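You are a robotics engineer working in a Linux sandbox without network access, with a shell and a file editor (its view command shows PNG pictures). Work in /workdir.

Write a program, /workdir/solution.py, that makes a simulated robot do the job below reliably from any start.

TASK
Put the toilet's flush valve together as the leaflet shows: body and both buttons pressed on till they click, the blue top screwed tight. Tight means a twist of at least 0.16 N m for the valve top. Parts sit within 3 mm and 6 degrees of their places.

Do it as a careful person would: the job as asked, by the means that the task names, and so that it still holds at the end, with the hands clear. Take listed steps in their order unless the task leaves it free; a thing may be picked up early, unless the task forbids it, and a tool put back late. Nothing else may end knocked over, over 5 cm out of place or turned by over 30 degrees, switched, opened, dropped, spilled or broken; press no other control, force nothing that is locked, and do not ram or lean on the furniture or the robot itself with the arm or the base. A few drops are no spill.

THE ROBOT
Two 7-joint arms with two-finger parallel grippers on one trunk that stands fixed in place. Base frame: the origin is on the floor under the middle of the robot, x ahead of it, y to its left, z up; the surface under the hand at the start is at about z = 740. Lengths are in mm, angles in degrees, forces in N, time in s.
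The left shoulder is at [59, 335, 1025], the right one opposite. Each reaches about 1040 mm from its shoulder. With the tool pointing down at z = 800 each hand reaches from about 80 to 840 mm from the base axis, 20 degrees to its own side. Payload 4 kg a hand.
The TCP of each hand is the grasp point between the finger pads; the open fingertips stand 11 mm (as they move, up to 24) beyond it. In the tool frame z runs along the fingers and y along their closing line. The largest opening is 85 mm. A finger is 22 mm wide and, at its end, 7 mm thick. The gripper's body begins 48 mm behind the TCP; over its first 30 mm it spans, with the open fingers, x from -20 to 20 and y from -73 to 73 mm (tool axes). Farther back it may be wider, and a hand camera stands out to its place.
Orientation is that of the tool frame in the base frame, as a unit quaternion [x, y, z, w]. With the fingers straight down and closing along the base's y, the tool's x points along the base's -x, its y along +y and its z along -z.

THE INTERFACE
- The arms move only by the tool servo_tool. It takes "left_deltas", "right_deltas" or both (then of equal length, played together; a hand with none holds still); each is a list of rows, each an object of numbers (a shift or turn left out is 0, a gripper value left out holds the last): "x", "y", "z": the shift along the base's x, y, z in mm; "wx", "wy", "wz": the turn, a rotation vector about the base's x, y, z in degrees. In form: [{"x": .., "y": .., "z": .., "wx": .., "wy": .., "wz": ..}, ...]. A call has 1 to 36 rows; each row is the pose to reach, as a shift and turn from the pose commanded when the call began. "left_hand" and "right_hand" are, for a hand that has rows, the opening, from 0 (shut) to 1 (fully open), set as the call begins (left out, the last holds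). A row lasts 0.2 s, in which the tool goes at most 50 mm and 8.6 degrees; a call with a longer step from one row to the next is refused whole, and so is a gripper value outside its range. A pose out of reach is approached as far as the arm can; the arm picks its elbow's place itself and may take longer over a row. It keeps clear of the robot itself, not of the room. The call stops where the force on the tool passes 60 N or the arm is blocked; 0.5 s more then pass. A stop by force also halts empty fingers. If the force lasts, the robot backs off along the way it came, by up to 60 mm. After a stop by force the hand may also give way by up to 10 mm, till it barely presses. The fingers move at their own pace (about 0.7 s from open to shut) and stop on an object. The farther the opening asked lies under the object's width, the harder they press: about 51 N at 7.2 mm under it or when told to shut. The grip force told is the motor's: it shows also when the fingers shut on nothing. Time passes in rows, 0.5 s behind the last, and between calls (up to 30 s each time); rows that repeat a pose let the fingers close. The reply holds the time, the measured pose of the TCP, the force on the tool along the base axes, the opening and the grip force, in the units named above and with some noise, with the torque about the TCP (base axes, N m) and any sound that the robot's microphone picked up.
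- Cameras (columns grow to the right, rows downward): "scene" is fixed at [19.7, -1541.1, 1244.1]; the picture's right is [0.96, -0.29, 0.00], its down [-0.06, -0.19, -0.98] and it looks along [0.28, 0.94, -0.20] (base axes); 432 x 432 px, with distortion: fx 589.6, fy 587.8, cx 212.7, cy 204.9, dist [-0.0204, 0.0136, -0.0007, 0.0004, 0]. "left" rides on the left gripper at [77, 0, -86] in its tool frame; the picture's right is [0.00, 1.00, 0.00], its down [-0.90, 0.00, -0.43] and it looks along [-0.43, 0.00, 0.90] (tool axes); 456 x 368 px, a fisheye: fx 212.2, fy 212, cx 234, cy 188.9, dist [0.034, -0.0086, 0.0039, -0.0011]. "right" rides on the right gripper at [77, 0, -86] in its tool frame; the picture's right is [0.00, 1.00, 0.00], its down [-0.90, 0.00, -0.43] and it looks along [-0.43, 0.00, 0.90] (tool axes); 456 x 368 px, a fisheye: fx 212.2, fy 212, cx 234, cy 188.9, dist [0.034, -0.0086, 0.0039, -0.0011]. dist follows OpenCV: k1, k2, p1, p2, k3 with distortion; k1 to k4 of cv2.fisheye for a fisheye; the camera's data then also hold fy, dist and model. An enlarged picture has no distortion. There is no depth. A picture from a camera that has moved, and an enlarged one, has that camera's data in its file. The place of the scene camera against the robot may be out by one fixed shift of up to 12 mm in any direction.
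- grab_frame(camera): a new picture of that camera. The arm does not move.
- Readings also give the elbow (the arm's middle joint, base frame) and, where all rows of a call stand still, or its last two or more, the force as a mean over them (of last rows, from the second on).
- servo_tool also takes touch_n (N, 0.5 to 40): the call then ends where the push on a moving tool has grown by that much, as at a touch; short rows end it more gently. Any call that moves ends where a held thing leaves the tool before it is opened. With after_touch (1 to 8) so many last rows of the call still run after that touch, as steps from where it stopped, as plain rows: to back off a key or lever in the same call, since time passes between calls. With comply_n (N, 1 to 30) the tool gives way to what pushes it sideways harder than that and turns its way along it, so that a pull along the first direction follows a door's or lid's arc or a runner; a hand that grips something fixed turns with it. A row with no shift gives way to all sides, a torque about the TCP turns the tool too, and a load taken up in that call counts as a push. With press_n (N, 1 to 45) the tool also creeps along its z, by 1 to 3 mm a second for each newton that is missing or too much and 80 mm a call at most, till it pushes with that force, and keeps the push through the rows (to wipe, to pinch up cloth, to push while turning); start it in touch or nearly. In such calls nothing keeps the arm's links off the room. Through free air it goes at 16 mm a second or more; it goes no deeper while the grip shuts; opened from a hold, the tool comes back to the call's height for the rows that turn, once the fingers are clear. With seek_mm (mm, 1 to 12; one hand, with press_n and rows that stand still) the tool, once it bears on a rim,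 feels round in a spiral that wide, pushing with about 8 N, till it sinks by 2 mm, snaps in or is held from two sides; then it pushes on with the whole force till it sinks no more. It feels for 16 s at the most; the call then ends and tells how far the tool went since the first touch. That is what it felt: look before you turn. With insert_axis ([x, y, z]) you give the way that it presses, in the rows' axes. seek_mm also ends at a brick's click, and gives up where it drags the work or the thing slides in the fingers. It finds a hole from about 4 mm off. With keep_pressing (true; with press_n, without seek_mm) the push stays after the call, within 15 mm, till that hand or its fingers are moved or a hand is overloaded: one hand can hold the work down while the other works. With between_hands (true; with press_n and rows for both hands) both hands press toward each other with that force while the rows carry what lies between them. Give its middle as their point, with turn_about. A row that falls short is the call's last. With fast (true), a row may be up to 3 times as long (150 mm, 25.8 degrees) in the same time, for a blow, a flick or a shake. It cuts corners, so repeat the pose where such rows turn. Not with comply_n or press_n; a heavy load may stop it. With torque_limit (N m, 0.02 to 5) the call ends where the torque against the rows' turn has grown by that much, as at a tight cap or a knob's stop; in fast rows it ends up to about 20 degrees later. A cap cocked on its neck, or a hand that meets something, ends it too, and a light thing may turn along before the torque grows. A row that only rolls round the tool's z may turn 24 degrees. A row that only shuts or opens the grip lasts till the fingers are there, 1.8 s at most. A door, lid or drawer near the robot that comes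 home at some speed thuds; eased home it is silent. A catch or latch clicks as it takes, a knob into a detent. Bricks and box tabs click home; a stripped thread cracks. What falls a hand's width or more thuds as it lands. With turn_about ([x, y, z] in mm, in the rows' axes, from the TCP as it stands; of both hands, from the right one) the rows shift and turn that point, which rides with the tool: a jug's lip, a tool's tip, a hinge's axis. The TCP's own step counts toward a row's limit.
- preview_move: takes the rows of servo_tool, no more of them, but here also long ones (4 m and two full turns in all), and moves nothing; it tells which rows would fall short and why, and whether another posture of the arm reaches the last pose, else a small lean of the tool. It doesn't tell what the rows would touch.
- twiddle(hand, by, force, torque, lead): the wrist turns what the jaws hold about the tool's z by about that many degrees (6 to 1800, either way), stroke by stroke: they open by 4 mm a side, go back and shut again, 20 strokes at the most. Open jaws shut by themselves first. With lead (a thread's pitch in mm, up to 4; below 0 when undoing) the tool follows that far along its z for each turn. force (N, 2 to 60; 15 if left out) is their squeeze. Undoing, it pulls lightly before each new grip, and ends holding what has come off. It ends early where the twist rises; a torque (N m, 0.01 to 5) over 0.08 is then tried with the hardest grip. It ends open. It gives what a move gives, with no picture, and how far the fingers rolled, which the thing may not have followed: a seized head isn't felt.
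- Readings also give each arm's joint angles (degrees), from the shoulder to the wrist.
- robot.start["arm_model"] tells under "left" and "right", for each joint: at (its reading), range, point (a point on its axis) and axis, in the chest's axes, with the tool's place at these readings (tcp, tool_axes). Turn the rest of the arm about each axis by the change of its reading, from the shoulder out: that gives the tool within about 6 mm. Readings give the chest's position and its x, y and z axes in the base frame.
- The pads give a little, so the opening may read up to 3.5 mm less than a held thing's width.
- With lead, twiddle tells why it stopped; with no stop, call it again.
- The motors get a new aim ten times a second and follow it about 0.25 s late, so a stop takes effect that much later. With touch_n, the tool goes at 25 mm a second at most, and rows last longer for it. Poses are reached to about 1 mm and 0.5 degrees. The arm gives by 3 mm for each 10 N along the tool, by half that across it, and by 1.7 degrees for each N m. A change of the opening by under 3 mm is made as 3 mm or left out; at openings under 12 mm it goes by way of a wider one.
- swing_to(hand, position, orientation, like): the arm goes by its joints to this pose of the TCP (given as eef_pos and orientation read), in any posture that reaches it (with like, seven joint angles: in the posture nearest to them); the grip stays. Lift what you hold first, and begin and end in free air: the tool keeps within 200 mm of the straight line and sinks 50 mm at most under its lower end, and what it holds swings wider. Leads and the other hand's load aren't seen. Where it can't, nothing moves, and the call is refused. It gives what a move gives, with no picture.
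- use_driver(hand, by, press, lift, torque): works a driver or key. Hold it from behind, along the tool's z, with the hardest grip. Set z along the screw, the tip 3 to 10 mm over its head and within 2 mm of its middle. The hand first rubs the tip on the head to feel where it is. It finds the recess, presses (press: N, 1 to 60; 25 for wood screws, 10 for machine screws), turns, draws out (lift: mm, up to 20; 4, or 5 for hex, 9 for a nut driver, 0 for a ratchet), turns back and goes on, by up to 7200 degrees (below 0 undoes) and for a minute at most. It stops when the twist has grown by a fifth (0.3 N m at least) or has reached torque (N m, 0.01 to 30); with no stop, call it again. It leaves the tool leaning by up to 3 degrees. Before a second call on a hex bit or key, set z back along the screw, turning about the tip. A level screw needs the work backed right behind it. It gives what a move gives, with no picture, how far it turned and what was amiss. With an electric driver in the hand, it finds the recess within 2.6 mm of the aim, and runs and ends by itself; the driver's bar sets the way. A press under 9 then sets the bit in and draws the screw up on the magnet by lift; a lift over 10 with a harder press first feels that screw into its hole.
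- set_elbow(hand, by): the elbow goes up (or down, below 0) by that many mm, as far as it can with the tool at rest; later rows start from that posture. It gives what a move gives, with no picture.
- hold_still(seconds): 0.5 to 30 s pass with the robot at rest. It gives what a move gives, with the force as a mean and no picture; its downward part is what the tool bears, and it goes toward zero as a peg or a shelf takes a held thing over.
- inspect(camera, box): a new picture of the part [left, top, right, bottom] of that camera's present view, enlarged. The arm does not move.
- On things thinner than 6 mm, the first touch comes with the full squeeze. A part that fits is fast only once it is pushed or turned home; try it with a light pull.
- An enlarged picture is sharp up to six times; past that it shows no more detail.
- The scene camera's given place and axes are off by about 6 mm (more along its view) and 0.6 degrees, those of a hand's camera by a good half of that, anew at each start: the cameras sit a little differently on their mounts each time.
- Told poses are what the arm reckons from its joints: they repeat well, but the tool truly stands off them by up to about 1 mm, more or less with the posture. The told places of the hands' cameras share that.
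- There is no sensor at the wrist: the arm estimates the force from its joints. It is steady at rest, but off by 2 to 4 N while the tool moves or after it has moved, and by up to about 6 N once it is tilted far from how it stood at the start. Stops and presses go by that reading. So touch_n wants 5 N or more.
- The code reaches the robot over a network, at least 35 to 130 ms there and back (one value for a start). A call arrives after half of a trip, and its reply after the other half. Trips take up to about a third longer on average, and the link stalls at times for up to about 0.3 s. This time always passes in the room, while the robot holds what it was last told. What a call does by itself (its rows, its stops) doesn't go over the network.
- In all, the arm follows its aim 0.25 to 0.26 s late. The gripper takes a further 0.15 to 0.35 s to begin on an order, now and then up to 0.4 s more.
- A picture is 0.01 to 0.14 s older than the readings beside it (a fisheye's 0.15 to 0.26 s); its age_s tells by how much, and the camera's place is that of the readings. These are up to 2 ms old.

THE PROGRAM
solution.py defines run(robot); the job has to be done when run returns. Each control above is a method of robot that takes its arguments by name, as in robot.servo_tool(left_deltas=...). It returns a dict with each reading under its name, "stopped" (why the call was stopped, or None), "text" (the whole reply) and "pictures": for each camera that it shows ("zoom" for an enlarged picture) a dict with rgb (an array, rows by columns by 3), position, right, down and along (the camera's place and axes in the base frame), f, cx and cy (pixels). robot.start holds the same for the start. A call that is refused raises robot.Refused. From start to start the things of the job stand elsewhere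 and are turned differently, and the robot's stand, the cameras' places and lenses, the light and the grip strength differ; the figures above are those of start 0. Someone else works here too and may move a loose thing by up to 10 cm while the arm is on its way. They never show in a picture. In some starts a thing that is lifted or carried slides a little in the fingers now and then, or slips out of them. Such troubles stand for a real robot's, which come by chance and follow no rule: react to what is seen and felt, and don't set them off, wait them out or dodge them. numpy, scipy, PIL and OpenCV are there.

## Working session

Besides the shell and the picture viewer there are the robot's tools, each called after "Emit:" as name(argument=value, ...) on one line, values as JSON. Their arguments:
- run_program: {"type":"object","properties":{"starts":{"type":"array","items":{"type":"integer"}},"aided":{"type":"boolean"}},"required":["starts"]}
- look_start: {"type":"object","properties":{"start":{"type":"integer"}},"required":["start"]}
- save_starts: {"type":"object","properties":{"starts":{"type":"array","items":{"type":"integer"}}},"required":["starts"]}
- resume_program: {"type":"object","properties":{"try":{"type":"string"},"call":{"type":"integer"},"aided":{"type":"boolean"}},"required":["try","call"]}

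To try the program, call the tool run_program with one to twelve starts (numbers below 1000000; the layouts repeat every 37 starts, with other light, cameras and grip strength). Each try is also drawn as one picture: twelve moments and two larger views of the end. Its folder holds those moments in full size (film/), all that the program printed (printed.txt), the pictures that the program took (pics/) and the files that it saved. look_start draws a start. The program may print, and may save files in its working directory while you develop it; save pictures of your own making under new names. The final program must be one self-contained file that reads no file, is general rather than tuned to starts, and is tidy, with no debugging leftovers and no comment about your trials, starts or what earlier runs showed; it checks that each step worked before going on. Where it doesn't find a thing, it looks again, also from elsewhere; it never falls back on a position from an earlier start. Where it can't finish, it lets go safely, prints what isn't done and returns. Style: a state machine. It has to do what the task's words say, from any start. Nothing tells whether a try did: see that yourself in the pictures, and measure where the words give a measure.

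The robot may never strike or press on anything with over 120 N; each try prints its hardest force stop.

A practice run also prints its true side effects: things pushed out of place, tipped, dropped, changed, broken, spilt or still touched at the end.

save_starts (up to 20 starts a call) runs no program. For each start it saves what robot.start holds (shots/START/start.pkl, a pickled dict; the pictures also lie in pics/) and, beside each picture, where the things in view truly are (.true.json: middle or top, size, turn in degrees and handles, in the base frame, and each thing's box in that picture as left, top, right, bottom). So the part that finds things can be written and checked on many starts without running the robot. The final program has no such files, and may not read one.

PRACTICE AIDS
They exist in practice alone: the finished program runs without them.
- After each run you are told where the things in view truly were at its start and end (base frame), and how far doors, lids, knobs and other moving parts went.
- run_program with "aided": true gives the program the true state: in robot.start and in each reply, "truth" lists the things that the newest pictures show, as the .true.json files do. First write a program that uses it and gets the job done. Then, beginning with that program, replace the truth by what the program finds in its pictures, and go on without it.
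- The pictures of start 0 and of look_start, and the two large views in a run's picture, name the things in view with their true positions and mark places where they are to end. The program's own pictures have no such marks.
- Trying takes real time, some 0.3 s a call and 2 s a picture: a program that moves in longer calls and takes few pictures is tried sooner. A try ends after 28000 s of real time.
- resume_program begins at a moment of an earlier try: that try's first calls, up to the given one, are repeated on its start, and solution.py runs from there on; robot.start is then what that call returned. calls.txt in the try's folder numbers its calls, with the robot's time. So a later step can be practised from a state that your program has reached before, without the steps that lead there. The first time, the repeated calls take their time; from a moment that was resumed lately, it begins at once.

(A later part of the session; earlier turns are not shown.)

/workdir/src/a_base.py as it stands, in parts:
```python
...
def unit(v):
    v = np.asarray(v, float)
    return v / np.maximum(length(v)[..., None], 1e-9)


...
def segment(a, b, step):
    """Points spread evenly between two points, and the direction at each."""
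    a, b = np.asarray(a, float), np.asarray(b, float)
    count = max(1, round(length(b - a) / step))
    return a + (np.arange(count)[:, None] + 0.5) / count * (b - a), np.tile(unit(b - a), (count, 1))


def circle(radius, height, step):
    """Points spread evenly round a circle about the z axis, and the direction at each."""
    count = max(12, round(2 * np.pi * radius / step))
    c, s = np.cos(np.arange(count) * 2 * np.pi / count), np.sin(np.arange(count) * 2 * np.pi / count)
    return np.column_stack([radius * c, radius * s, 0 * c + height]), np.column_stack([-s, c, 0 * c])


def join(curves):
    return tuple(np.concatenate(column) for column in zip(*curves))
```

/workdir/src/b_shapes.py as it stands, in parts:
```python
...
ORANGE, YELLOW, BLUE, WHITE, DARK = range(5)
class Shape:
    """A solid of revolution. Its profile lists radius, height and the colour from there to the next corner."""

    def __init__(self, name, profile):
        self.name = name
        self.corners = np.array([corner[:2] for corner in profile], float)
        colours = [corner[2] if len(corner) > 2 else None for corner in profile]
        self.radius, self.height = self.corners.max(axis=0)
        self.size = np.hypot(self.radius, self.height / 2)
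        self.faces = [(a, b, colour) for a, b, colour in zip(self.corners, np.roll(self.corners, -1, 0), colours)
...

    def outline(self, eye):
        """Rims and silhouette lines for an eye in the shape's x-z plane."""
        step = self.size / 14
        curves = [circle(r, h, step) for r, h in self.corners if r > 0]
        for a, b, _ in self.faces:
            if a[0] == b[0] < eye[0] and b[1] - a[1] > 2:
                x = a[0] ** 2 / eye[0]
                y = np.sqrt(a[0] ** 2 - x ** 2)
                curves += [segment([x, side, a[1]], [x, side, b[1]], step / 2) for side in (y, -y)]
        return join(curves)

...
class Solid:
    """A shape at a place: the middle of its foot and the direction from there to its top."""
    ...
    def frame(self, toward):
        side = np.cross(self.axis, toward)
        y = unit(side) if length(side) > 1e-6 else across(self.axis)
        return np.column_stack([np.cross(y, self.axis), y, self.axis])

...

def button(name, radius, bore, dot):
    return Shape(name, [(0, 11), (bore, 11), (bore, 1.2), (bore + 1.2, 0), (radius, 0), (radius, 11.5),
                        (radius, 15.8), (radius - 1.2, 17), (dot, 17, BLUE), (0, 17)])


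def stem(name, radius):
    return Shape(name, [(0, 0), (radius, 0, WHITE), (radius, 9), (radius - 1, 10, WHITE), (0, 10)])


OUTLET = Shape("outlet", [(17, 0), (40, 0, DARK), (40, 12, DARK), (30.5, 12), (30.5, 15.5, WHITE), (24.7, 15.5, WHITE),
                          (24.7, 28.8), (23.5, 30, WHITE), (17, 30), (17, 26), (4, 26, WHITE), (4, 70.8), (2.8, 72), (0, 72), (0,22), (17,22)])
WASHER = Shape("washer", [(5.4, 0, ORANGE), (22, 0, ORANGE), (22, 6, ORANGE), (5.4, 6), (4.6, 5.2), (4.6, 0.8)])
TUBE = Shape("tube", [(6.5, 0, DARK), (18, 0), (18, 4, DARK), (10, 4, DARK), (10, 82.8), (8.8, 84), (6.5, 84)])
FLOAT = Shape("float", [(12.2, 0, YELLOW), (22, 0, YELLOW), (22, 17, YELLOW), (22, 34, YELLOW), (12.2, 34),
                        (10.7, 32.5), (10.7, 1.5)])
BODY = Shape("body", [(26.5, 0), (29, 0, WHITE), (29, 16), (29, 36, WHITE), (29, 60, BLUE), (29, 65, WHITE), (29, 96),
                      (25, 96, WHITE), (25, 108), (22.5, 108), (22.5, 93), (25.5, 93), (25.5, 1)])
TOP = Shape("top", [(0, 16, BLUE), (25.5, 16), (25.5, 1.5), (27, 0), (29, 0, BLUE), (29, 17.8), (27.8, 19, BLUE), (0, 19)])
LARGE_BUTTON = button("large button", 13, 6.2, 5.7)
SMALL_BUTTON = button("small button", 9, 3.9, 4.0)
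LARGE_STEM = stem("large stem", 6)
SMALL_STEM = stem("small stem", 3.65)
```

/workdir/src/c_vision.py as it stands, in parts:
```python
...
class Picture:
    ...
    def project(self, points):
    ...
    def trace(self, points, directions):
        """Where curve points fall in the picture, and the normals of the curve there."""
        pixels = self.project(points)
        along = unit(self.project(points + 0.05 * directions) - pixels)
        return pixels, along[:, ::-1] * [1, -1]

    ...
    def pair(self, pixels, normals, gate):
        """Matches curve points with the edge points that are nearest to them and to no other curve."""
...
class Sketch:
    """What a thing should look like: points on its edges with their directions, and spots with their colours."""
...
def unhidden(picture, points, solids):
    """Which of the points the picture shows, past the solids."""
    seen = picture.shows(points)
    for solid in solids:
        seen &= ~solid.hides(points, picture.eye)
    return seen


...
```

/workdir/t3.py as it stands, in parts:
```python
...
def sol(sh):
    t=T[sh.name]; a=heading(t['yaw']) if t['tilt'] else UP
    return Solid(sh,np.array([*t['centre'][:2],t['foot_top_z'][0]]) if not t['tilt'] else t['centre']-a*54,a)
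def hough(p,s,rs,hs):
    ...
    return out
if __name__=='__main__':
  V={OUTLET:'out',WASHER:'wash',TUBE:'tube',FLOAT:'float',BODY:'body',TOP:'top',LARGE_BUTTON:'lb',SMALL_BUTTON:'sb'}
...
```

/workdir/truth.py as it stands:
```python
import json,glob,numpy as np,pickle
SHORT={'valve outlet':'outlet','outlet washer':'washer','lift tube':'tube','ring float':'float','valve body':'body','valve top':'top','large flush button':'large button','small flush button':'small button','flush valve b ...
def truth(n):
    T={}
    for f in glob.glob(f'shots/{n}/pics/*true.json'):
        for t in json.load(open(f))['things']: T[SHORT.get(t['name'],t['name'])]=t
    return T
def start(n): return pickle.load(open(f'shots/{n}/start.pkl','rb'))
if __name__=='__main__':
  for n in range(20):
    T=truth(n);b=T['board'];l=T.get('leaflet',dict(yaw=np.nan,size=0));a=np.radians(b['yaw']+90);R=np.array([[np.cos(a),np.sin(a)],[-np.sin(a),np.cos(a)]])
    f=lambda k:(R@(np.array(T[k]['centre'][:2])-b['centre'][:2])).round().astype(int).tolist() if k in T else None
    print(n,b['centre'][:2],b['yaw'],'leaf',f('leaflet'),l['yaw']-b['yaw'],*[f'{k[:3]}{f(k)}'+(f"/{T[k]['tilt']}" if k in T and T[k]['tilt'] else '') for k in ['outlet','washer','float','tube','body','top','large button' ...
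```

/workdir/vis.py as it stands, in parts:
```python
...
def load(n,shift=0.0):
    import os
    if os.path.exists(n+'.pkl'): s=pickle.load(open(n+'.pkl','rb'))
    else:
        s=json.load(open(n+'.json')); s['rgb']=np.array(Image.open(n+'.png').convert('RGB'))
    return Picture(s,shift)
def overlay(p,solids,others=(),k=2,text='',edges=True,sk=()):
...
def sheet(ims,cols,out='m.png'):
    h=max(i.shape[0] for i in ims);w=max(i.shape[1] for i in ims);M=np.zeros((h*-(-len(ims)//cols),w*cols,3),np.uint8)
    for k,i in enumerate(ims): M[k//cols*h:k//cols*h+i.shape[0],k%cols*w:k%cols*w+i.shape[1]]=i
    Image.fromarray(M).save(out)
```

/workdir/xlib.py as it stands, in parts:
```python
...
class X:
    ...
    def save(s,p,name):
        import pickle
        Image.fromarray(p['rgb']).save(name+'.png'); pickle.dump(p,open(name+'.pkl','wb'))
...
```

View /workdir/m.png

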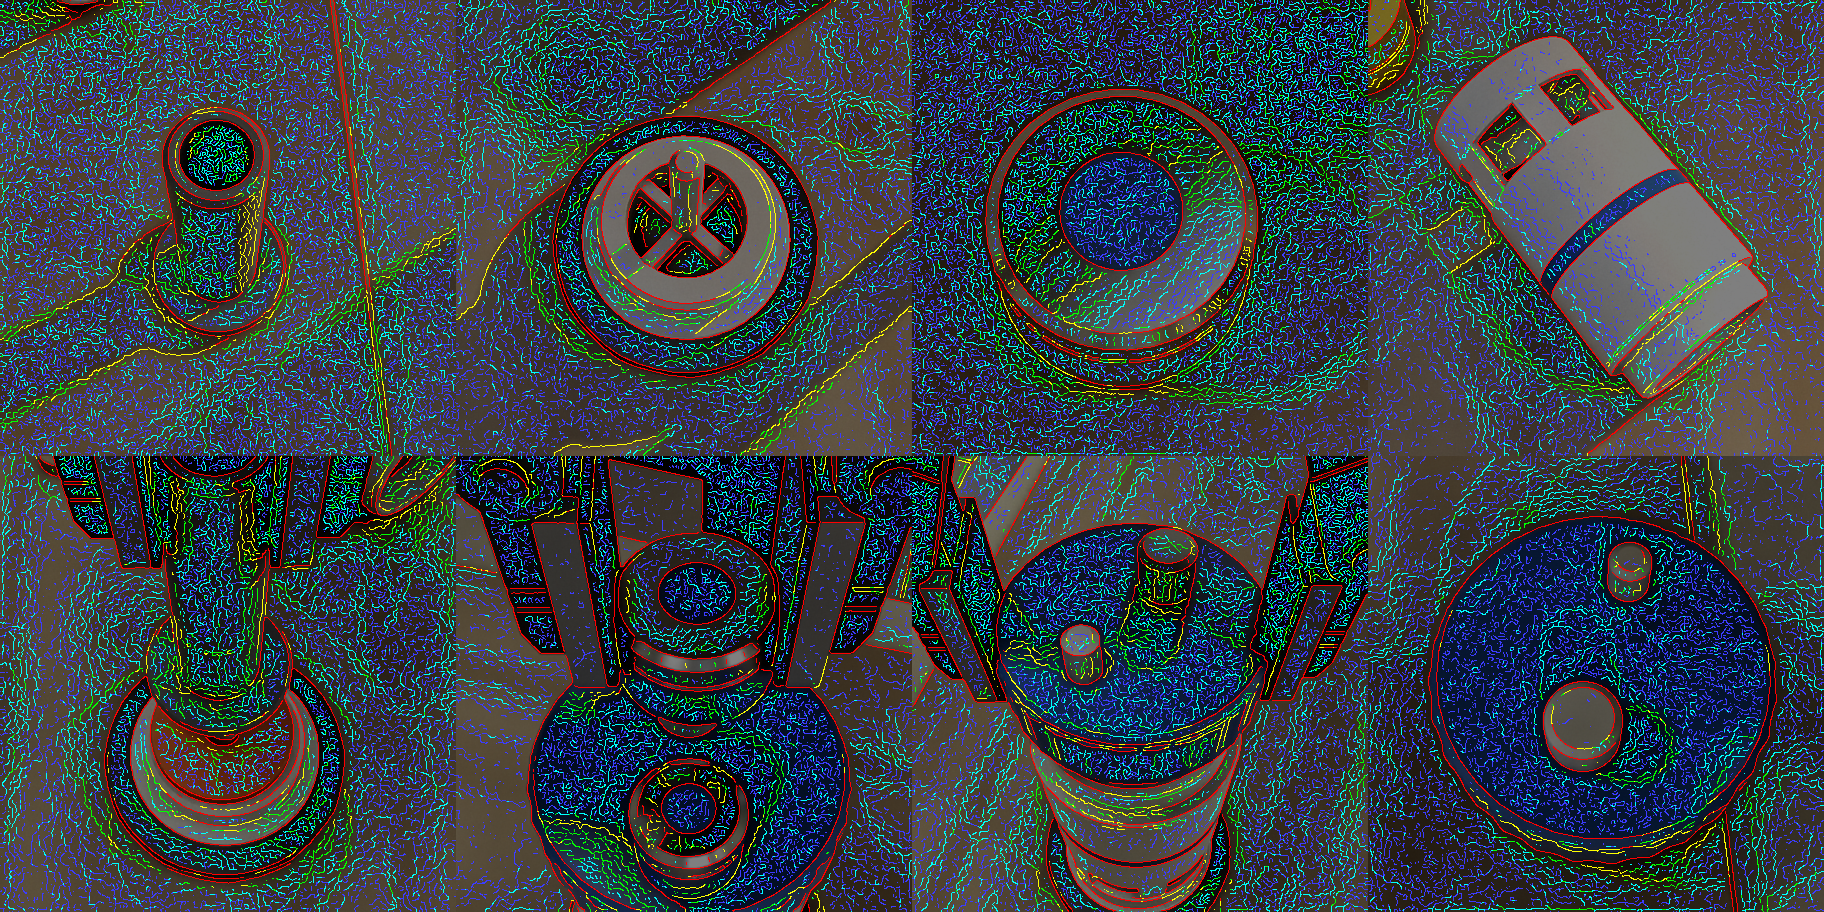

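```bash
cd /workdir && cat > t4.py <<'E'
from t3 import *
V={OUTLET:'out',WASHER:'wash',TUBE:'tube',FLOAT:'float',BODY:'body',TOP:'top',LARGE_BUTTON:'lb',SMALL_BUTTON:'sb'}
ims=[]
for sh in [OUTLET,TUBE,BODY,FLOAT,WASHER,TOP,LARGE_BUTTON,SMALL_BUTTON]:
    k=V[sh]; rs=np.arange(0,sh.radius+2,.2); hs=np.arange(-2,sh.height+2.1,.2); H=0
    for n in [f'runs/003_start0/{k}_{v}' for v in ('abcd' if k=='body' else 'bb')]+sorted(f[:-4] for f in glob.glob(f'runs/012_start*/*_{k}1.pkl'))[:2]:
        p=load(n); g=sol(sh)
        s=fit(p,[g],8,lambda s:np.r_[(s.foot-g.foot)/7,(s.axis-g.axis)/.01],depths=range(-12,13,3),tries=6)
        H=H+hough(p,s,rs,hs)
    im=cv2.resize(np.uint8(255-255*H/H.max()),None,fx=2,fy=2,interpolation=cv2.INTER_NEAREST); im=np.dstack([im]*3)
    im[20::50,::4]=(0,160,0); im[::4,::50]=(0,160,0)
    for r,h in sh.corners: cv2.circle(im,(int(r*10+.5),int(h*10+20.5)),5,(255,0,0),1)
    ims.append(im[::-1])
    m=(H==ndimage.maximum_filter(H,(7,5)))&(H>.36*H.max()); print(k,' '.join(f'({rs[j]:.1f},{hs[i]:.1f}:{H[i,j]:.1f})' for i,j in zip(*np.nonzero(m))))
M=np.full((1140,1900,3),255,np.uint8)
for im,(x,y) in zip(ims,[(0,0),(440,0),(660,0),(1000,0),(1000,420),(1000,560),(1400,0),(1400,260)]): M[y:y+im.shape[0],x:x+im.shape[1]]=im
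Image.fromarray(M).save('m.png')
E
python3 t4.py 2>&1 | cut -c1-900
```

```text
out (40.0,12.0:2.5) (32.0,13.4:1.4) (31.2,15.8:2.5) (25.4,16.4:1.2) (25.4,28.8:2.3) (17.0,30.0:3.1) (23.8,30.2:2.4) (24.6,31.2:1.1) (4.0,70.8:1.9) (2.6,72.4:2.1)
tube (18.4,0.4:1.5) (18.0,3.6:1.9) (10.0,82.8:2.5) (7.0,84.0:3.4) (8.8,84.0:2.2)
body (26.0,-0.8:1.0) (29.0,-0.0:2.5) (25.4,1.0:1.0) (26.0,1.4:0.9) (29.0,15.0:1.3) (28.8,33.0:1.3) (29.2,60.0:2.2) (5.8,60.8:1.2) (29.2,66.0:2.4) (14.0,95.4:1.0) (29.0,96.0:1.9) (1.2,97.6:1.0) (0.0,97.8:1.1) (5.4,98.0:1.0) (0.8,107.6:0.9) (24.6,108.2:2.2) (20.6,108.4:0.9) (1.8,109.0:1.0) (2.6,109.0:1.1) (3.8,109.0:1.0) (5.0,109.0:1.0) (6.4,109.0:1.0) (7.6,109.0:1.0) (8.4,109.0:1.0) (0.4,109.2:1.0)
float (22.0,0.8:1.4) (10.8,32.8:3.1) (22.0,34.0:3.6) (12.2,34.4:3.0)
wash (22.0,-0.0:1.4) (4.6,5.2:2.5) (22.0,6.0:2.9) (5.4,6.2:2.8) (3.0,7.0:2.4) (2.0,8.0:2.5)
top (29.6,16.2:1.1) (29.0,17.8:2.2) (27.8,19.0:2.8)
lb (13.0,0.4:1.3) (13.0,15.8:3.0) (11.8,17.0:3.4) (5.8,17.2:3.4)
sb (9.0,0.2:1.6) (9.0,15.8:2.9) (7.8,16.8:2.8) (4.0,17.2:3.5)
```

View /workdir/m.png

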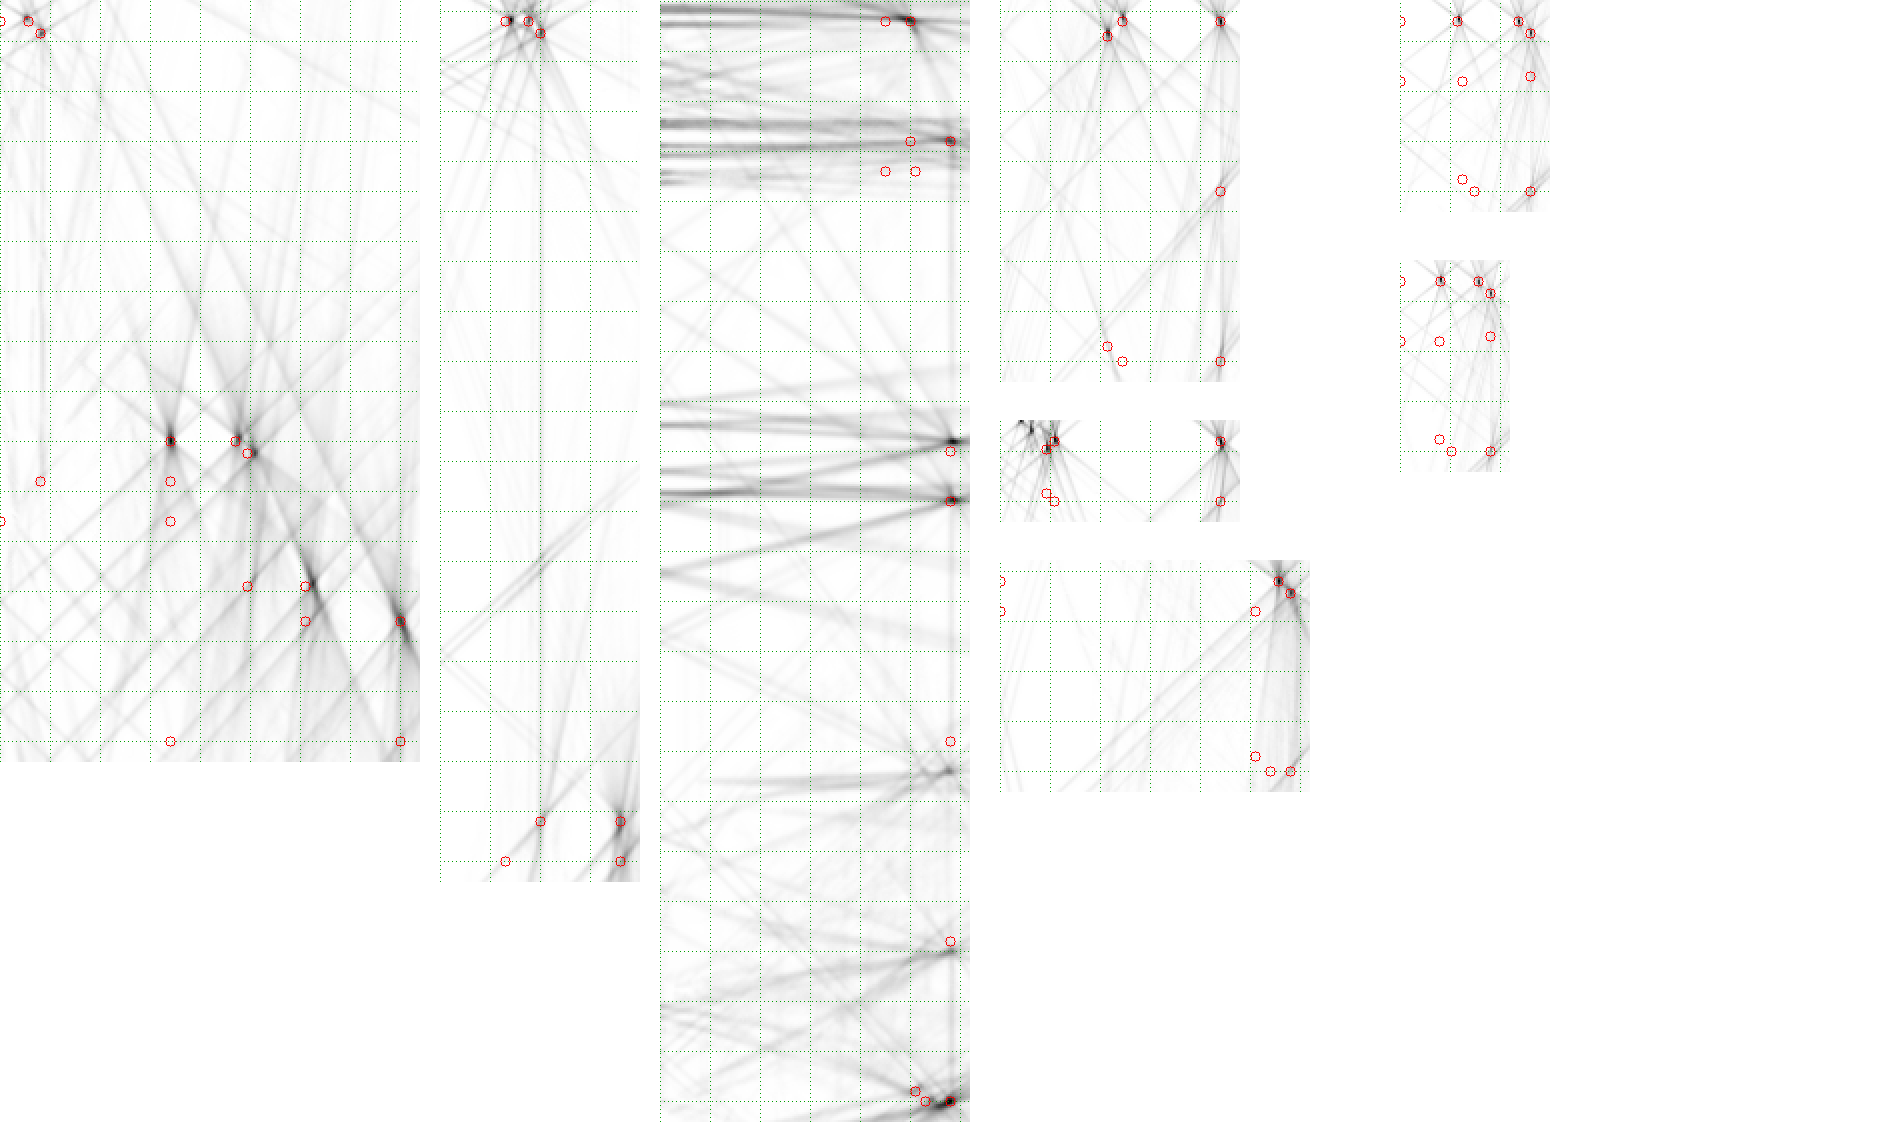

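```bash
cd /workdir && python3 - <<'E'
s=open('src/b_shapes.py').read()
a=s.index('def button'); s=s[:a]+'''def button(name, radius, bore, dot):
    return Shape(name, [(0, 11), (bore, 11), (bore, 1.2), (bore + 1.2, 0), (radius, 0), (radius, 15.8),
                        (radius - 1.2, 17), (dot, 17, BLUE), (0, 17)])


def stem(name, radius):
    return Shape(name, [(0, 0), (radius, 0, WHITE), (radius, 9), (radius - 1, 10, WHITE), (0, 10)])


OUTLET = Shape("outlet", [(17, 0), (40, 0, DARK), (40, 11.2), (39.4, 12, DARK), (31, 12), (31, 16, WHITE),
                          (25.2, 16, WHITE), (25.2, 28.5), (23.7, 30, WHITE), (17, 30)],
               [(0, 26), (4, 26, WHITE), (4, 70.5), (2.5, 72), (0, 72)])
WASHER = Shape("washer", [(5.4, 0, ORANGE), (22, 0, ORANGE), (22, 6, ORANGE), (5.4, 6), (4.6, 5.2), (4.6, 0.8)])
TUBE = Shape("tube", [(7, 0, DARK), (18, 0), (18, 4, DARK), (10, 4, DARK), (10, 82.8), (8.8, 84), (7, 84)])
FLOAT = Shape("float", [(12.2, 0, YELLOW), (22, 0, YELLOW), (22, 17, YELLOW), (22, 34, YELLOW), (12.2, 34),
                        (10.7, 32.5), (10.7, 1.5)])
BODY = Shape("body", [(27, 0), (29, 0, WHITE), (29, 15), (29, 33, WHITE), (29, 60, BLUE), (29, 66, WHITE), (29, 96),
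                      (24.8, 96, WHITE), (24.8, 108), (22.5, 108), (22.5, 93), (25.5, 93), (25.5, 1.5)])
TOP = Shape("top", [(0, 16, BLUE), (25.5, 16), (25.5, 1.5), (27, 0), (29.2, 0, BLUE), (29.2, 17.6), (27.8, 19, BLUE), (0, 19)])
LARGE_BUTTON = button("large button", 13, 6.2, 5.8)
SMALL_BUTTON = button("small button", 9, 3.9, 4.0)
LARGE_STEM = stem("large stem", 6)
SMALL_STEM = stem("small stem", 3.65)
'''
a=s.index('    """A solid of revolution. Its'); b=s.index('    def outline')
s=s[:a]+'''    """A solid of revolution. A profile lists corners as radius, height and the colour of the face that follows."""

    def __init__(self, name, *profiles):
        self.name = name
        self.corners = np.array([corner[:2] for profile in profiles for corner in profile], float)
        self.faces = [(np.array(a[:2], float), np.array(b[:2], float), a[2] if len(a) > 2 else None)
                      for profile in profiles for a, b in zip(profile, profile[1:] + profile[:1]) if a[0] or b[0]]
        self.radius, self.height = self.corners.max(axis=0)
        self.size = np.hypot(self.radius, self.height / 2)

'''+s[b:]
open('src/b_shapes.py','w').write(s)
E
cat > t5.py <<'E'
from t3 import *
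from scipy.optimize import least_squares
from scipy.sparse import lil_matrix
V={OUTLET:'out',WASHER:'wash',TUBE:'tube',FLOAT:'float',BODY:'body',TOP:'top',LARGE_BUTTON:'lb',SMALL_BUTTON:'sb'}
def free(p,sh,foot,axis,reach=10,dz=13,ts=.01):
    g=Solid(sh,np.array(foot,float),unit(axis)); return fit(p,[g],reach,lambda s:np.r_[(s.foot-g.foot)/7,(s.axis-g.axis)/ts],depths=range(-dz,dz+1,2),tries=8)
def bundle(sh,views):
    rings=np.array([c for c in sh.corners if c[0]>0]); R=rings.copy(); n=len(R); X=np.zeros((len(views),5))
    for gate in (3,2,1.5,1.5):
        M=[]
        for (p,s),x in zip(views,X):
            fr=s.frame(p.eye-s.foot); L=[circle(1,0,2*np.pi/max(24,int(r*4))) for r,h in R]
            idx=np.concatenate([np.full(len(l[0]),i) for i,l in enumerate(L)]); U,D=join(L)
            ok=unhidden(p,s.foot+(U*rings[idx,:1]+UP*rings[idx,1:])@fr.T,[s]); idx,U,D=idx[ok],U[ok],D[ok]
            def W(R,x,idx,U,s=s,fr=fr): return s.foot+x[:3]+Rotation.from_rotvec([x[3],x[4],0],degrees=True).apply(U*R[idx,:1]+UP*R[idx,1:])@fr.T
            px,nn=p.trace(W(R,x,idx,U),D@fr.T); rows,tg=p.pair(px,nn,gate); M.append((p,W,idx[rows],U[rows],tg,nn[rows]))
        def res(v):
            R=v[:2*n].reshape(-1,2); X=v[2*n:].reshape(-1,5)
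            return np.concatenate([((p.project(W(R,x,i,U))-tg)*nn).sum(-1) for (p,W,i,U,tg,nn),x in zip(M,X)]+[(R-rings).ravel()*3,X[:,3:].ravel()*1])
        v=least_squares(res,np.r_[R.ravel(),X.ravel()],loss='cauchy',f_scale=.4,max_nfev=8).x; R=v[:2*n].reshape(-1,2); X=v[2*n:].reshape(-1,5)
    cnt=np.bincount(np.concatenate([m[2] for m in M]),minlength=n)
    print(sh.name,'rms',np.median(abs(res(v))).round(2),' '.join(f'({a[0]},{a[1]})->({r[0]:.2f},{r[1]:.2f})[{c}]' for a,r,c in zip(rings,R,cnt)),flush=True)
if __name__=='__main__':
  out={}
  for sh,k in V.items():
    g=sol(sh); views=[]
    for n in [f'runs/003_start0/{k}_{v}' for v in ('abcd' if k=='body' else 'ab')]+sorted(f[:-4] for f in glob.glob(f'runs/012_start*/*_{k}?.pkl')):
        p=load(n); s=free(p,sh,g.foot,g.axis); out[n]=(s.foot,s.axis,s.score)
        if k!='out' or n[-1] in 'ab1': views.append((p,s))
    print([round(s.score,2) for p,s in views].__repr__().replace('np.float64',''))
    bundle(sh,views)
  pickle.dump(out,open('fits.pkl','wb'))
E
time python3 t5.py
```

```text
[(0.69), (0.62), (0.75), (0.71), (0.63), (0.61), (0.76), (0.58)]
outlet rms 0.22 (17.0,0.0)->(16.98,-0.06)[59] (40.0,0.0)->(39.83,0.05)[225] (40.0,11.2)->(40.39,10.16)[1143] (39.4,12.0)->(39.54,12.11)[1004] (31.0,12.0)->(30.95,12.01)[223] (31.0,16.0)->(31.04,15.43)[900] (25.2,16.0)->(25.17,16.00)[184] (25.2,28.5)->(25.19,28.47)[466] (23.7,30.0)->(23.66,29.98)[583] (17.0,30.0)->(16.95,29.77)[471] (4.0,26.0)->(4.17,26.23)[51] (4.0,70.5)->(4.04,70.48)[131] (2.5,72.0)->(2.49,72.05)[145]
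[(0.94), (0.75), (0.85), (0.9), (0.86), (0.87), (0.87), (0.88)]
washer rms 0.15 (5.4,0.0)->(5.35,-0.06)[2] (22.0,0.0)->(21.99,0.44)[211] (22.0,6.0)->(21.99,5.72)[696] (5.4,6.0)->(5.45,6.21)[177] (4.6,5.2)->(4.66,5.33)[176] (4.6,0.8)->(4.47,0.72)[21]
[(0.75), (0.82), (0.73), (0.8), (0.51), (0.55), (0.71), (0.69)]
tube rms 0.19 (7.0,0.0)->(7.00,0.00)[0] (18.0,0.0)->(18.28,0.27)[197] (18.0,4.0)->(17.76,3.35)[380] (10.0,4.0)->(10.11,3.98)[101] (10.0,82.8)->(10.03,82.84)[261] (8.8,84.0)->(8.82,84.02)[230] (7.0,84.0)->(6.98,83.82)[175]
[(0.97), (0.85), (0.91), (0.9), (0.85), (0.84), (0.89), (0.87)]
float rms 0.12 (12.2,0.0)->(12.20,0.00)[0] (22.0,0.0)->(21.95,-0.06)[249] (22.0,17.0)->(21.96,17.54)[193] (22.0,34.0)->(21.92,33.66)[690] (12.2,34.0)->(12.22,34.08)[347] (10.7,32.5)->(10.69,32.56)[333] (10.7,1.5)->(10.74,1.09)[110]
[(0.8), (0.66), (0.67), (0.78), (0.75), (0.77), (0.74), (0.73), (0.75), (0.78)]
body rms 0.16 (27.0,0.0)->(27.03,-0.04)[177] (29.0,0.0)->(28.68,0.02)[628] (29.0,15.0)->(28.72,15.12)[325] (29.0,33.0)->(28.55,32.98)[336] (29.0,60.0)->(28.93,60.05)[526] (29.0,66.0)->(28.87,65.91)[523] (29.0,96.0)->(28.51,95.98)[523] (24.8,96.0)->(24.93,95.86)[149] (24.8,108.0)->(23.90,108.11)[547] (22.5,108.0)->(23.65,108.11)[266] (22.5,93.0)->(22.50,93.00)[0] (25.5,93.0)->(25.50,93.00)[0] (25.5,1.5)->(25.85,1.25)[130]
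[(0.9), (0.66), (0.73), (0.62), (0.72), (0.65), (0.7), (0.6)]
top rms 0.21 (25.5,16.0)->(25.50,16.00)[0] (25.5,1.5)->(25.50,1.50)[0] (27.0,0.0)->(27.00,0.00)[0] (29.2,0.0)->(29.18,0.19)[260] (29.2,17.6)->(29.19,17.60)[806] (27.8,19.0)->(27.95,18.83)[783]
[(0.89), (0.84), (0.79), (0.84), (0.85), (0.92), (0.89), (0.93)]
large button rms 0.14 (6.2,11.0)->(6.20,11.00)[0] (6.2,1.2)->(6.20,1.20)[0] (7.4,0.0)->(7.40,0.00)[0] (13.0,0.0)->(13.02,0.40)[142] (13.0,15.8)->(13.01,15.75)[387] (11.8,17.0)->(11.80,16.91)[350] (5.8,17.0)->(5.83,17.19)[192]
[(0.94), (0.8), (0.82), (0.87), (0.83), (0.87), (0.77), (0.87)]
small button rms 0.11 (3.9,11.0)->(3.90,11.00)[0] (3.9,1.2)->(3.90,1.20)[0] (5.1,0.0)->(5.10,0.00)[0] (9.0,0.0)->(9.04,0.35)[122] (9.0,15.8)->(9.02,15.74)[259] (7.8,17.0)->(7.81,16.92)[224] (4.0,17.0)->(4.03,17.18)[192]
real	0m54.694s
user	1m2.817s
sys	0m0.492s
```

```bash
cd /workdir && python3 - <<'E'
s=open('src/b_shapes.py').read()
a=s.index('def button'); s=s[:a]+'''def button(name, radius, bore, dot):
    return Shape(name, [(0, 11), (bore, 11), (bore, 1.2), (bore + 1.2, 0), (radius, 0.2), (radius, 15.8),
                        (radius - 1.2, 17), (dot, 17.2, BLUE), (0, 17.2)])


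def stem(name, radius):
    return Shape(name, [(0, 0), (radius, 0, WHITE), (radius, 9), (radius - 1, 10, WHITE), (0, 10)])


OUTLET = Shape("outlet", [(17, 0), (39.8, 0), (40.3, 1.5, DARK), (40.3, 10.3), (39.5, 12, DARK), (31, 12), (31, 15.5, WHITE),
                          (25.2, 16, WHITE), (25.2, 28.5), (23.7, 30, WHITE), (17, 29.8)],
               [(0, 26), (4, 26, WHITE), (4, 70.5), (2.5, 72), (0, 72)])
WASHER = Shape("washer", [(5.4, 0, ORANGE), (22, 0.3, ORANGE), (22, 5.7, ORANGE), (5.4, 6), (4.6, 5.2), (4.6, 0.8)])
TUBE = Shape("tube", [(7, 0, DARK), (18, 0.2), (18, 3.6, DARK), (10, 4, DARK), (10, 82.8), (8.8, 84), (7, 84)])
FLOAT = Shape("float", [(12.2, 0, YELLOW), (21.95, 0.2, YELLOW), (21.95, 17.3, YELLOW), (21.95, 33.7, YELLOW), (12.2, 34),
                        (10.7, 32.5), (10.7, 1.5)])
BODY = Shape("body", [(27, 0), (28.8, 0, WHITE), (28.8, 15), (28.8, 33, WHITE), (28.8, 60, BLUE), (28.8, 66, WHITE), (28.8, 96),
                      (24.8, 96, WHITE), (24.8, 107), (23.8, 108), (22, 108), (22, 93), (25.7, 93), (25.7, 1.3)])
TOP = Shape("top", [(0, 16, BLUE), (25.5, 16), (25.5, 1.5), (27, 0), (29.2, 0.2, BLUE), (29.2, 17.6), (27.95, 18.9, BLUE), (0, 19)])
LARGE_BUTTON = button("large button", 13, 6.2, 5.8)
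SMALL_BUTTON = button("small button", 9, 3.9, 4.0)
LARGE_STEM = stem("large stem", 6)
SMALL_STEM = stem("small stem", 3.65)
'''
open('src/b_shapes.py','w').write(s)
E
cat > t6.py <<'E'
from t5 import *
names=list(V.values()); obs=[]; cams=[]
for st in (0,37,74):
    meta,_=pickle.load(open(f'runs/012_start{st}/meta.pkl','rb'))
    for n,(h,(t,R),op,c) in meta.items():
        k=n.split('_')[1][:-1]
        if k not in names: continue
        sh=[a for a in V if V[a]==k][0]; g=sol(sh); p=load(f'runs/012_start{st}/{n}'); s=free(p,sh,g.foot,g.axis)
        if (st,h) not in cams: cams.append((st,h))
        obs.append((cams.index((st,h)),names.index(k),R,p.eye,s.middle,s.axis,g.middle,g.axis,n,s.score))
pickle.dump((obs,cams),open('obs.pkl','wb'))
def res(v,show=False):
    C=v[:36].reshape(6,6); P=v[36:52].reshape(8,2); S=v[52:]; out=[]
    for c,k,R,eye,m,a,gm,ga,n,sc in obs:
        Q=Rotation.from_rotvec(R@C[c,3:],degrees=True); e=eye+R@C[c,:3]+Q.apply(m-eye)*(1+S[k]/100)-gm-[*P[k],0]; ta=np.degrees(Q.apply(a)-ga)
        if show and c in(0,1,3): print(cams[c],n,e.round(2),ta.round(2),round(sc,2))
        out+=[e/[.4,.4,.6],ta*(1.5 if k==0 else .3)]
    return np.concatenate(out+[C[:,3:].ravel()/.4,P.ravel()/.4,S/3])
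v=least_squares(res,np.zeros(60),loss='soft_l1').x; res(v,True)
for c,x in zip(cams,v[:36].reshape(6,6)): print(c,x.round(2))
print(dict(zip(names,v[52:].round(2).tolist()))); pickle.dump(dict(zip(cams,v[:36].reshape(6,6))),open('mounts.pkl','wb'))
E
python3 t6.py
```

```text
(0, 'left') left_out0 [ 0.04  0.19 -0.07] [ 0.04 -0.06 -0.  ] 0.71
(0, 'left') left_out1 [-0.07 -0.23 -0.15] [ 0.03 -0.15 -0.  ] 0.76
(0, 'left') left_out2 [-0.11 -0.08  0.03] [ 0.11 -0.06 -0.  ] 0.75
(0, 'left') left_out3 [-0.14 -0.1   0.05] [ 0.23  0.15 -0.  ] 0.73
(0, 'left') left_out4 [-0.2  -0.21  0.24] [ 0.11  0.11 -0.  ] 0.59
(0, 'left') left_out5 [-0.08 -0.55  0.34] [ 0.    0.36 -0.  ] 0.71
(0, 'left') left_wash0 [ 0.08 -0.11 -0.06] [-0.08 -0.35 -0.  ] 0.86
(0, 'left') left_wash1 [ 0.09 -0.14  0.02] [-0.24 -0.28 -0.  ] 0.92
(0, 'left') left_float0 [ 0.13 -0.2   0.03] [-0.   -0.19 -0.  ] 0.93
(0, 'left') left_float1 [-0.28  0.05 -0.35] [ 0.   -0.13 -0.  ] 0.92
(0, 'left') left_body0 [-0.01 -0.23 -0.11] [0.85 0.65 0.34] 0.76
(0, 'left') left_body1 [ 0.11 -0.09 -0.02] [0.79 0.61 0.4 ] 0.77
(0, 'left') left_tube0 [-0.04  0.01 -0.5 ] [-0.17 -0.03 -0.  ] 0.79
(0, 'left') left_tube1 [ 0.03 -0.13  0.64] [-0.16 -0.22 -0.  ] 0.8
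(0, 'right') right_out0 [ 0.24  0.09 -0.35] [-0.05  0.12 -0.  ] 0.64
(0, 'right') right_out1 [0.12 0.42 0.11] [ 0.17  0.08 -0.  ] 0.7
(0, 'right') right_out2 [-0.49  0.54 -0.29] [ 0.26  0.08 -0.  ] 0.72
(0, 'right') right_out3 [ 0.29  0.39 -0.16] [ 0.04 -0.2  -0.  ] 0.73
(0, 'right') right_out4 [0.27 0.61 0.37] [ 0.07 -0.21 -0.  ] 0.69
(0, 'right') right_out5 [0.71 0.49 0.22] [-0.12 -0.24 -0.  ] 0.74
(0, 'right') right_top0 [-0.08  0.01  0.14] [-0.06 -0.4  -0.  ] 0.76
(0, 'right') right_top1 [ 0.15  0.08 -0.21] [-0.24 -0.92 -0.01] 0.62
(0, 'right') right_lb0 [0.34 0.02 0.16] [ 0.27  0.42 -0.  ] 0.8
(0, 'right') right_lb1 [ 0.43  0.05 -0.23] [ 0.08  0.19 -0.  ] 0.86
(0, 'right') right_sb0 [0.56 0.02 0.35] [-0.04  0.38 -0.  ] 0.82
(0, 'right') right_sb1 [ 0.42 -0.27 -0.1 ] [ 0.04  0.28 -0.  ] 0.89
(37, 'right') right_out0 [0.09 0.09 0.21] [ 0.06  0.17 -0.  ] 0.59
(37, 'right') right_out1 [-0.3   0.42  0.1 ] [ 0.17  0.18 -0.  ] 0.61
(37, 'right') right_out2 [-0.76 -0.27  0.03] [ 0.16  0.09 -0.  ] 0.62
(37, 'right') right_out3 [-1.82 -0.35 -0.28] [ 0.01  0.03 -0.  ] 0.67
(37, 'right') right_out4 [-0.92 -0.89  0.27] [-0.02 -0.01 -0.  ] 0.6
(37, 'right') right_out5 [-1.82  0.67 -0.56] [-0.07  0.13 -0.  ] 0.66
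(37, 'right') right_top0 [-0.1   0.05  0.44] [-0.06 -0.31 -0.  ] 0.72
(37, 'right') right_top1 [-0.25  0.18  0.14] [-0.14 -0.61 -0.  ] 0.64
(37, 'right') right_lb0 [-0.33 -0.01 -0.29] [ 0.07  0.39 -0.  ] 0.85
(37, 'right') right_lb1 [-0.02 -0.01 -0.16] [ 0.18  0.15 -0.  ] 0.93
(37, 'right') right_sb0 [-0.39  0.51  0.25] [ 0.21  0.33 -0.  ] 0.84
(37, 'right') right_sb1 [-0.53  0.27 -0.22] [ 0.19  0.23 -0.  ] 0.88
(0, 'left') [ 1.53 -2.15  0.98 -0.34  0.33 -0.06]
(0, 'right') [-2.77  1.13  8.83 -0.02  0.13  0.06]
(37, 'left') [-1.36 -2.1   4.27  0.02 -0.17 -0.02]
(37, 'right') [ 0.24 -0.24 -6.6   0.34 -0.04  0.1 ]
(74, 'left') [ 0.38  0.94  4.48 -0.14  0.18  0.01]
(74, 'right') [-5.75 -0.53  5.66 -0.09 -0.01 -0.01]
{'out': -0.03, 'wash': -0.45, 'tube': -0.36, 'float': -0.02, 'body': -0.21, 'top': 0.33, 'lb': -0.28, 'sb': -0.01}
```

```bash
cd /workdir && cat > t7.py <<'E'
from vis import *
mounts=pickle.load(open('mounts.pkl','rb'))
def ext(w): return 10.6+57.15*(np.sqrt(1-((w/2-5.3)/57.15)**2)-0.759)
def padpic(st,h,k,rot=True):
    meta,_=pickle.load(open(f'runs/012_start{st}/meta.pkl','rb')); _,(t,R),op,_=meta[f'{h}_pad{k}']
    p=load(f'runs/012_start{st}/{h}_pad{k}'); m=mounts[st,h]
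    told=(p.eye-t)@R; p.eye=told+m[:3]; p.axes=p.axes@R
    if rot: p.axes=Rotation.from_rotvec(m[3:],degrees=True).apply(p.axes)
    return p,op,m
if __name__=='__main__':
  ims=[]
  for st,h,k in [(37,'right',20),(74,'left',50),(0,'right',50),(37,'left',85)]:
    p,op,m=padpic(st,h,k); e=ext(op); C=[]
    for s in (1,-1):
        y=s*op/2; y2=y+s*7
        C+=[segment(a,b,.7) for a,b in [([11,y,e-37.5],[11,y,e]),([-11,y,e-37.5],[-11,y,e]),([11,y,e],[-11,y,e]),([11,y,e],[11,y2,e]),([11,y2,e-37.5],[11,y2,e]),([11,y,e-37.5],[11,y2,e-37.5])]]
    ims.append(overlay(p,[],k=2,sk=[Sketch(*join(C),0,0)],text=f'{st}{h}{op}'))
  sheet(ims,2)
E
python3 t7.py
```

```text
(no output)
```

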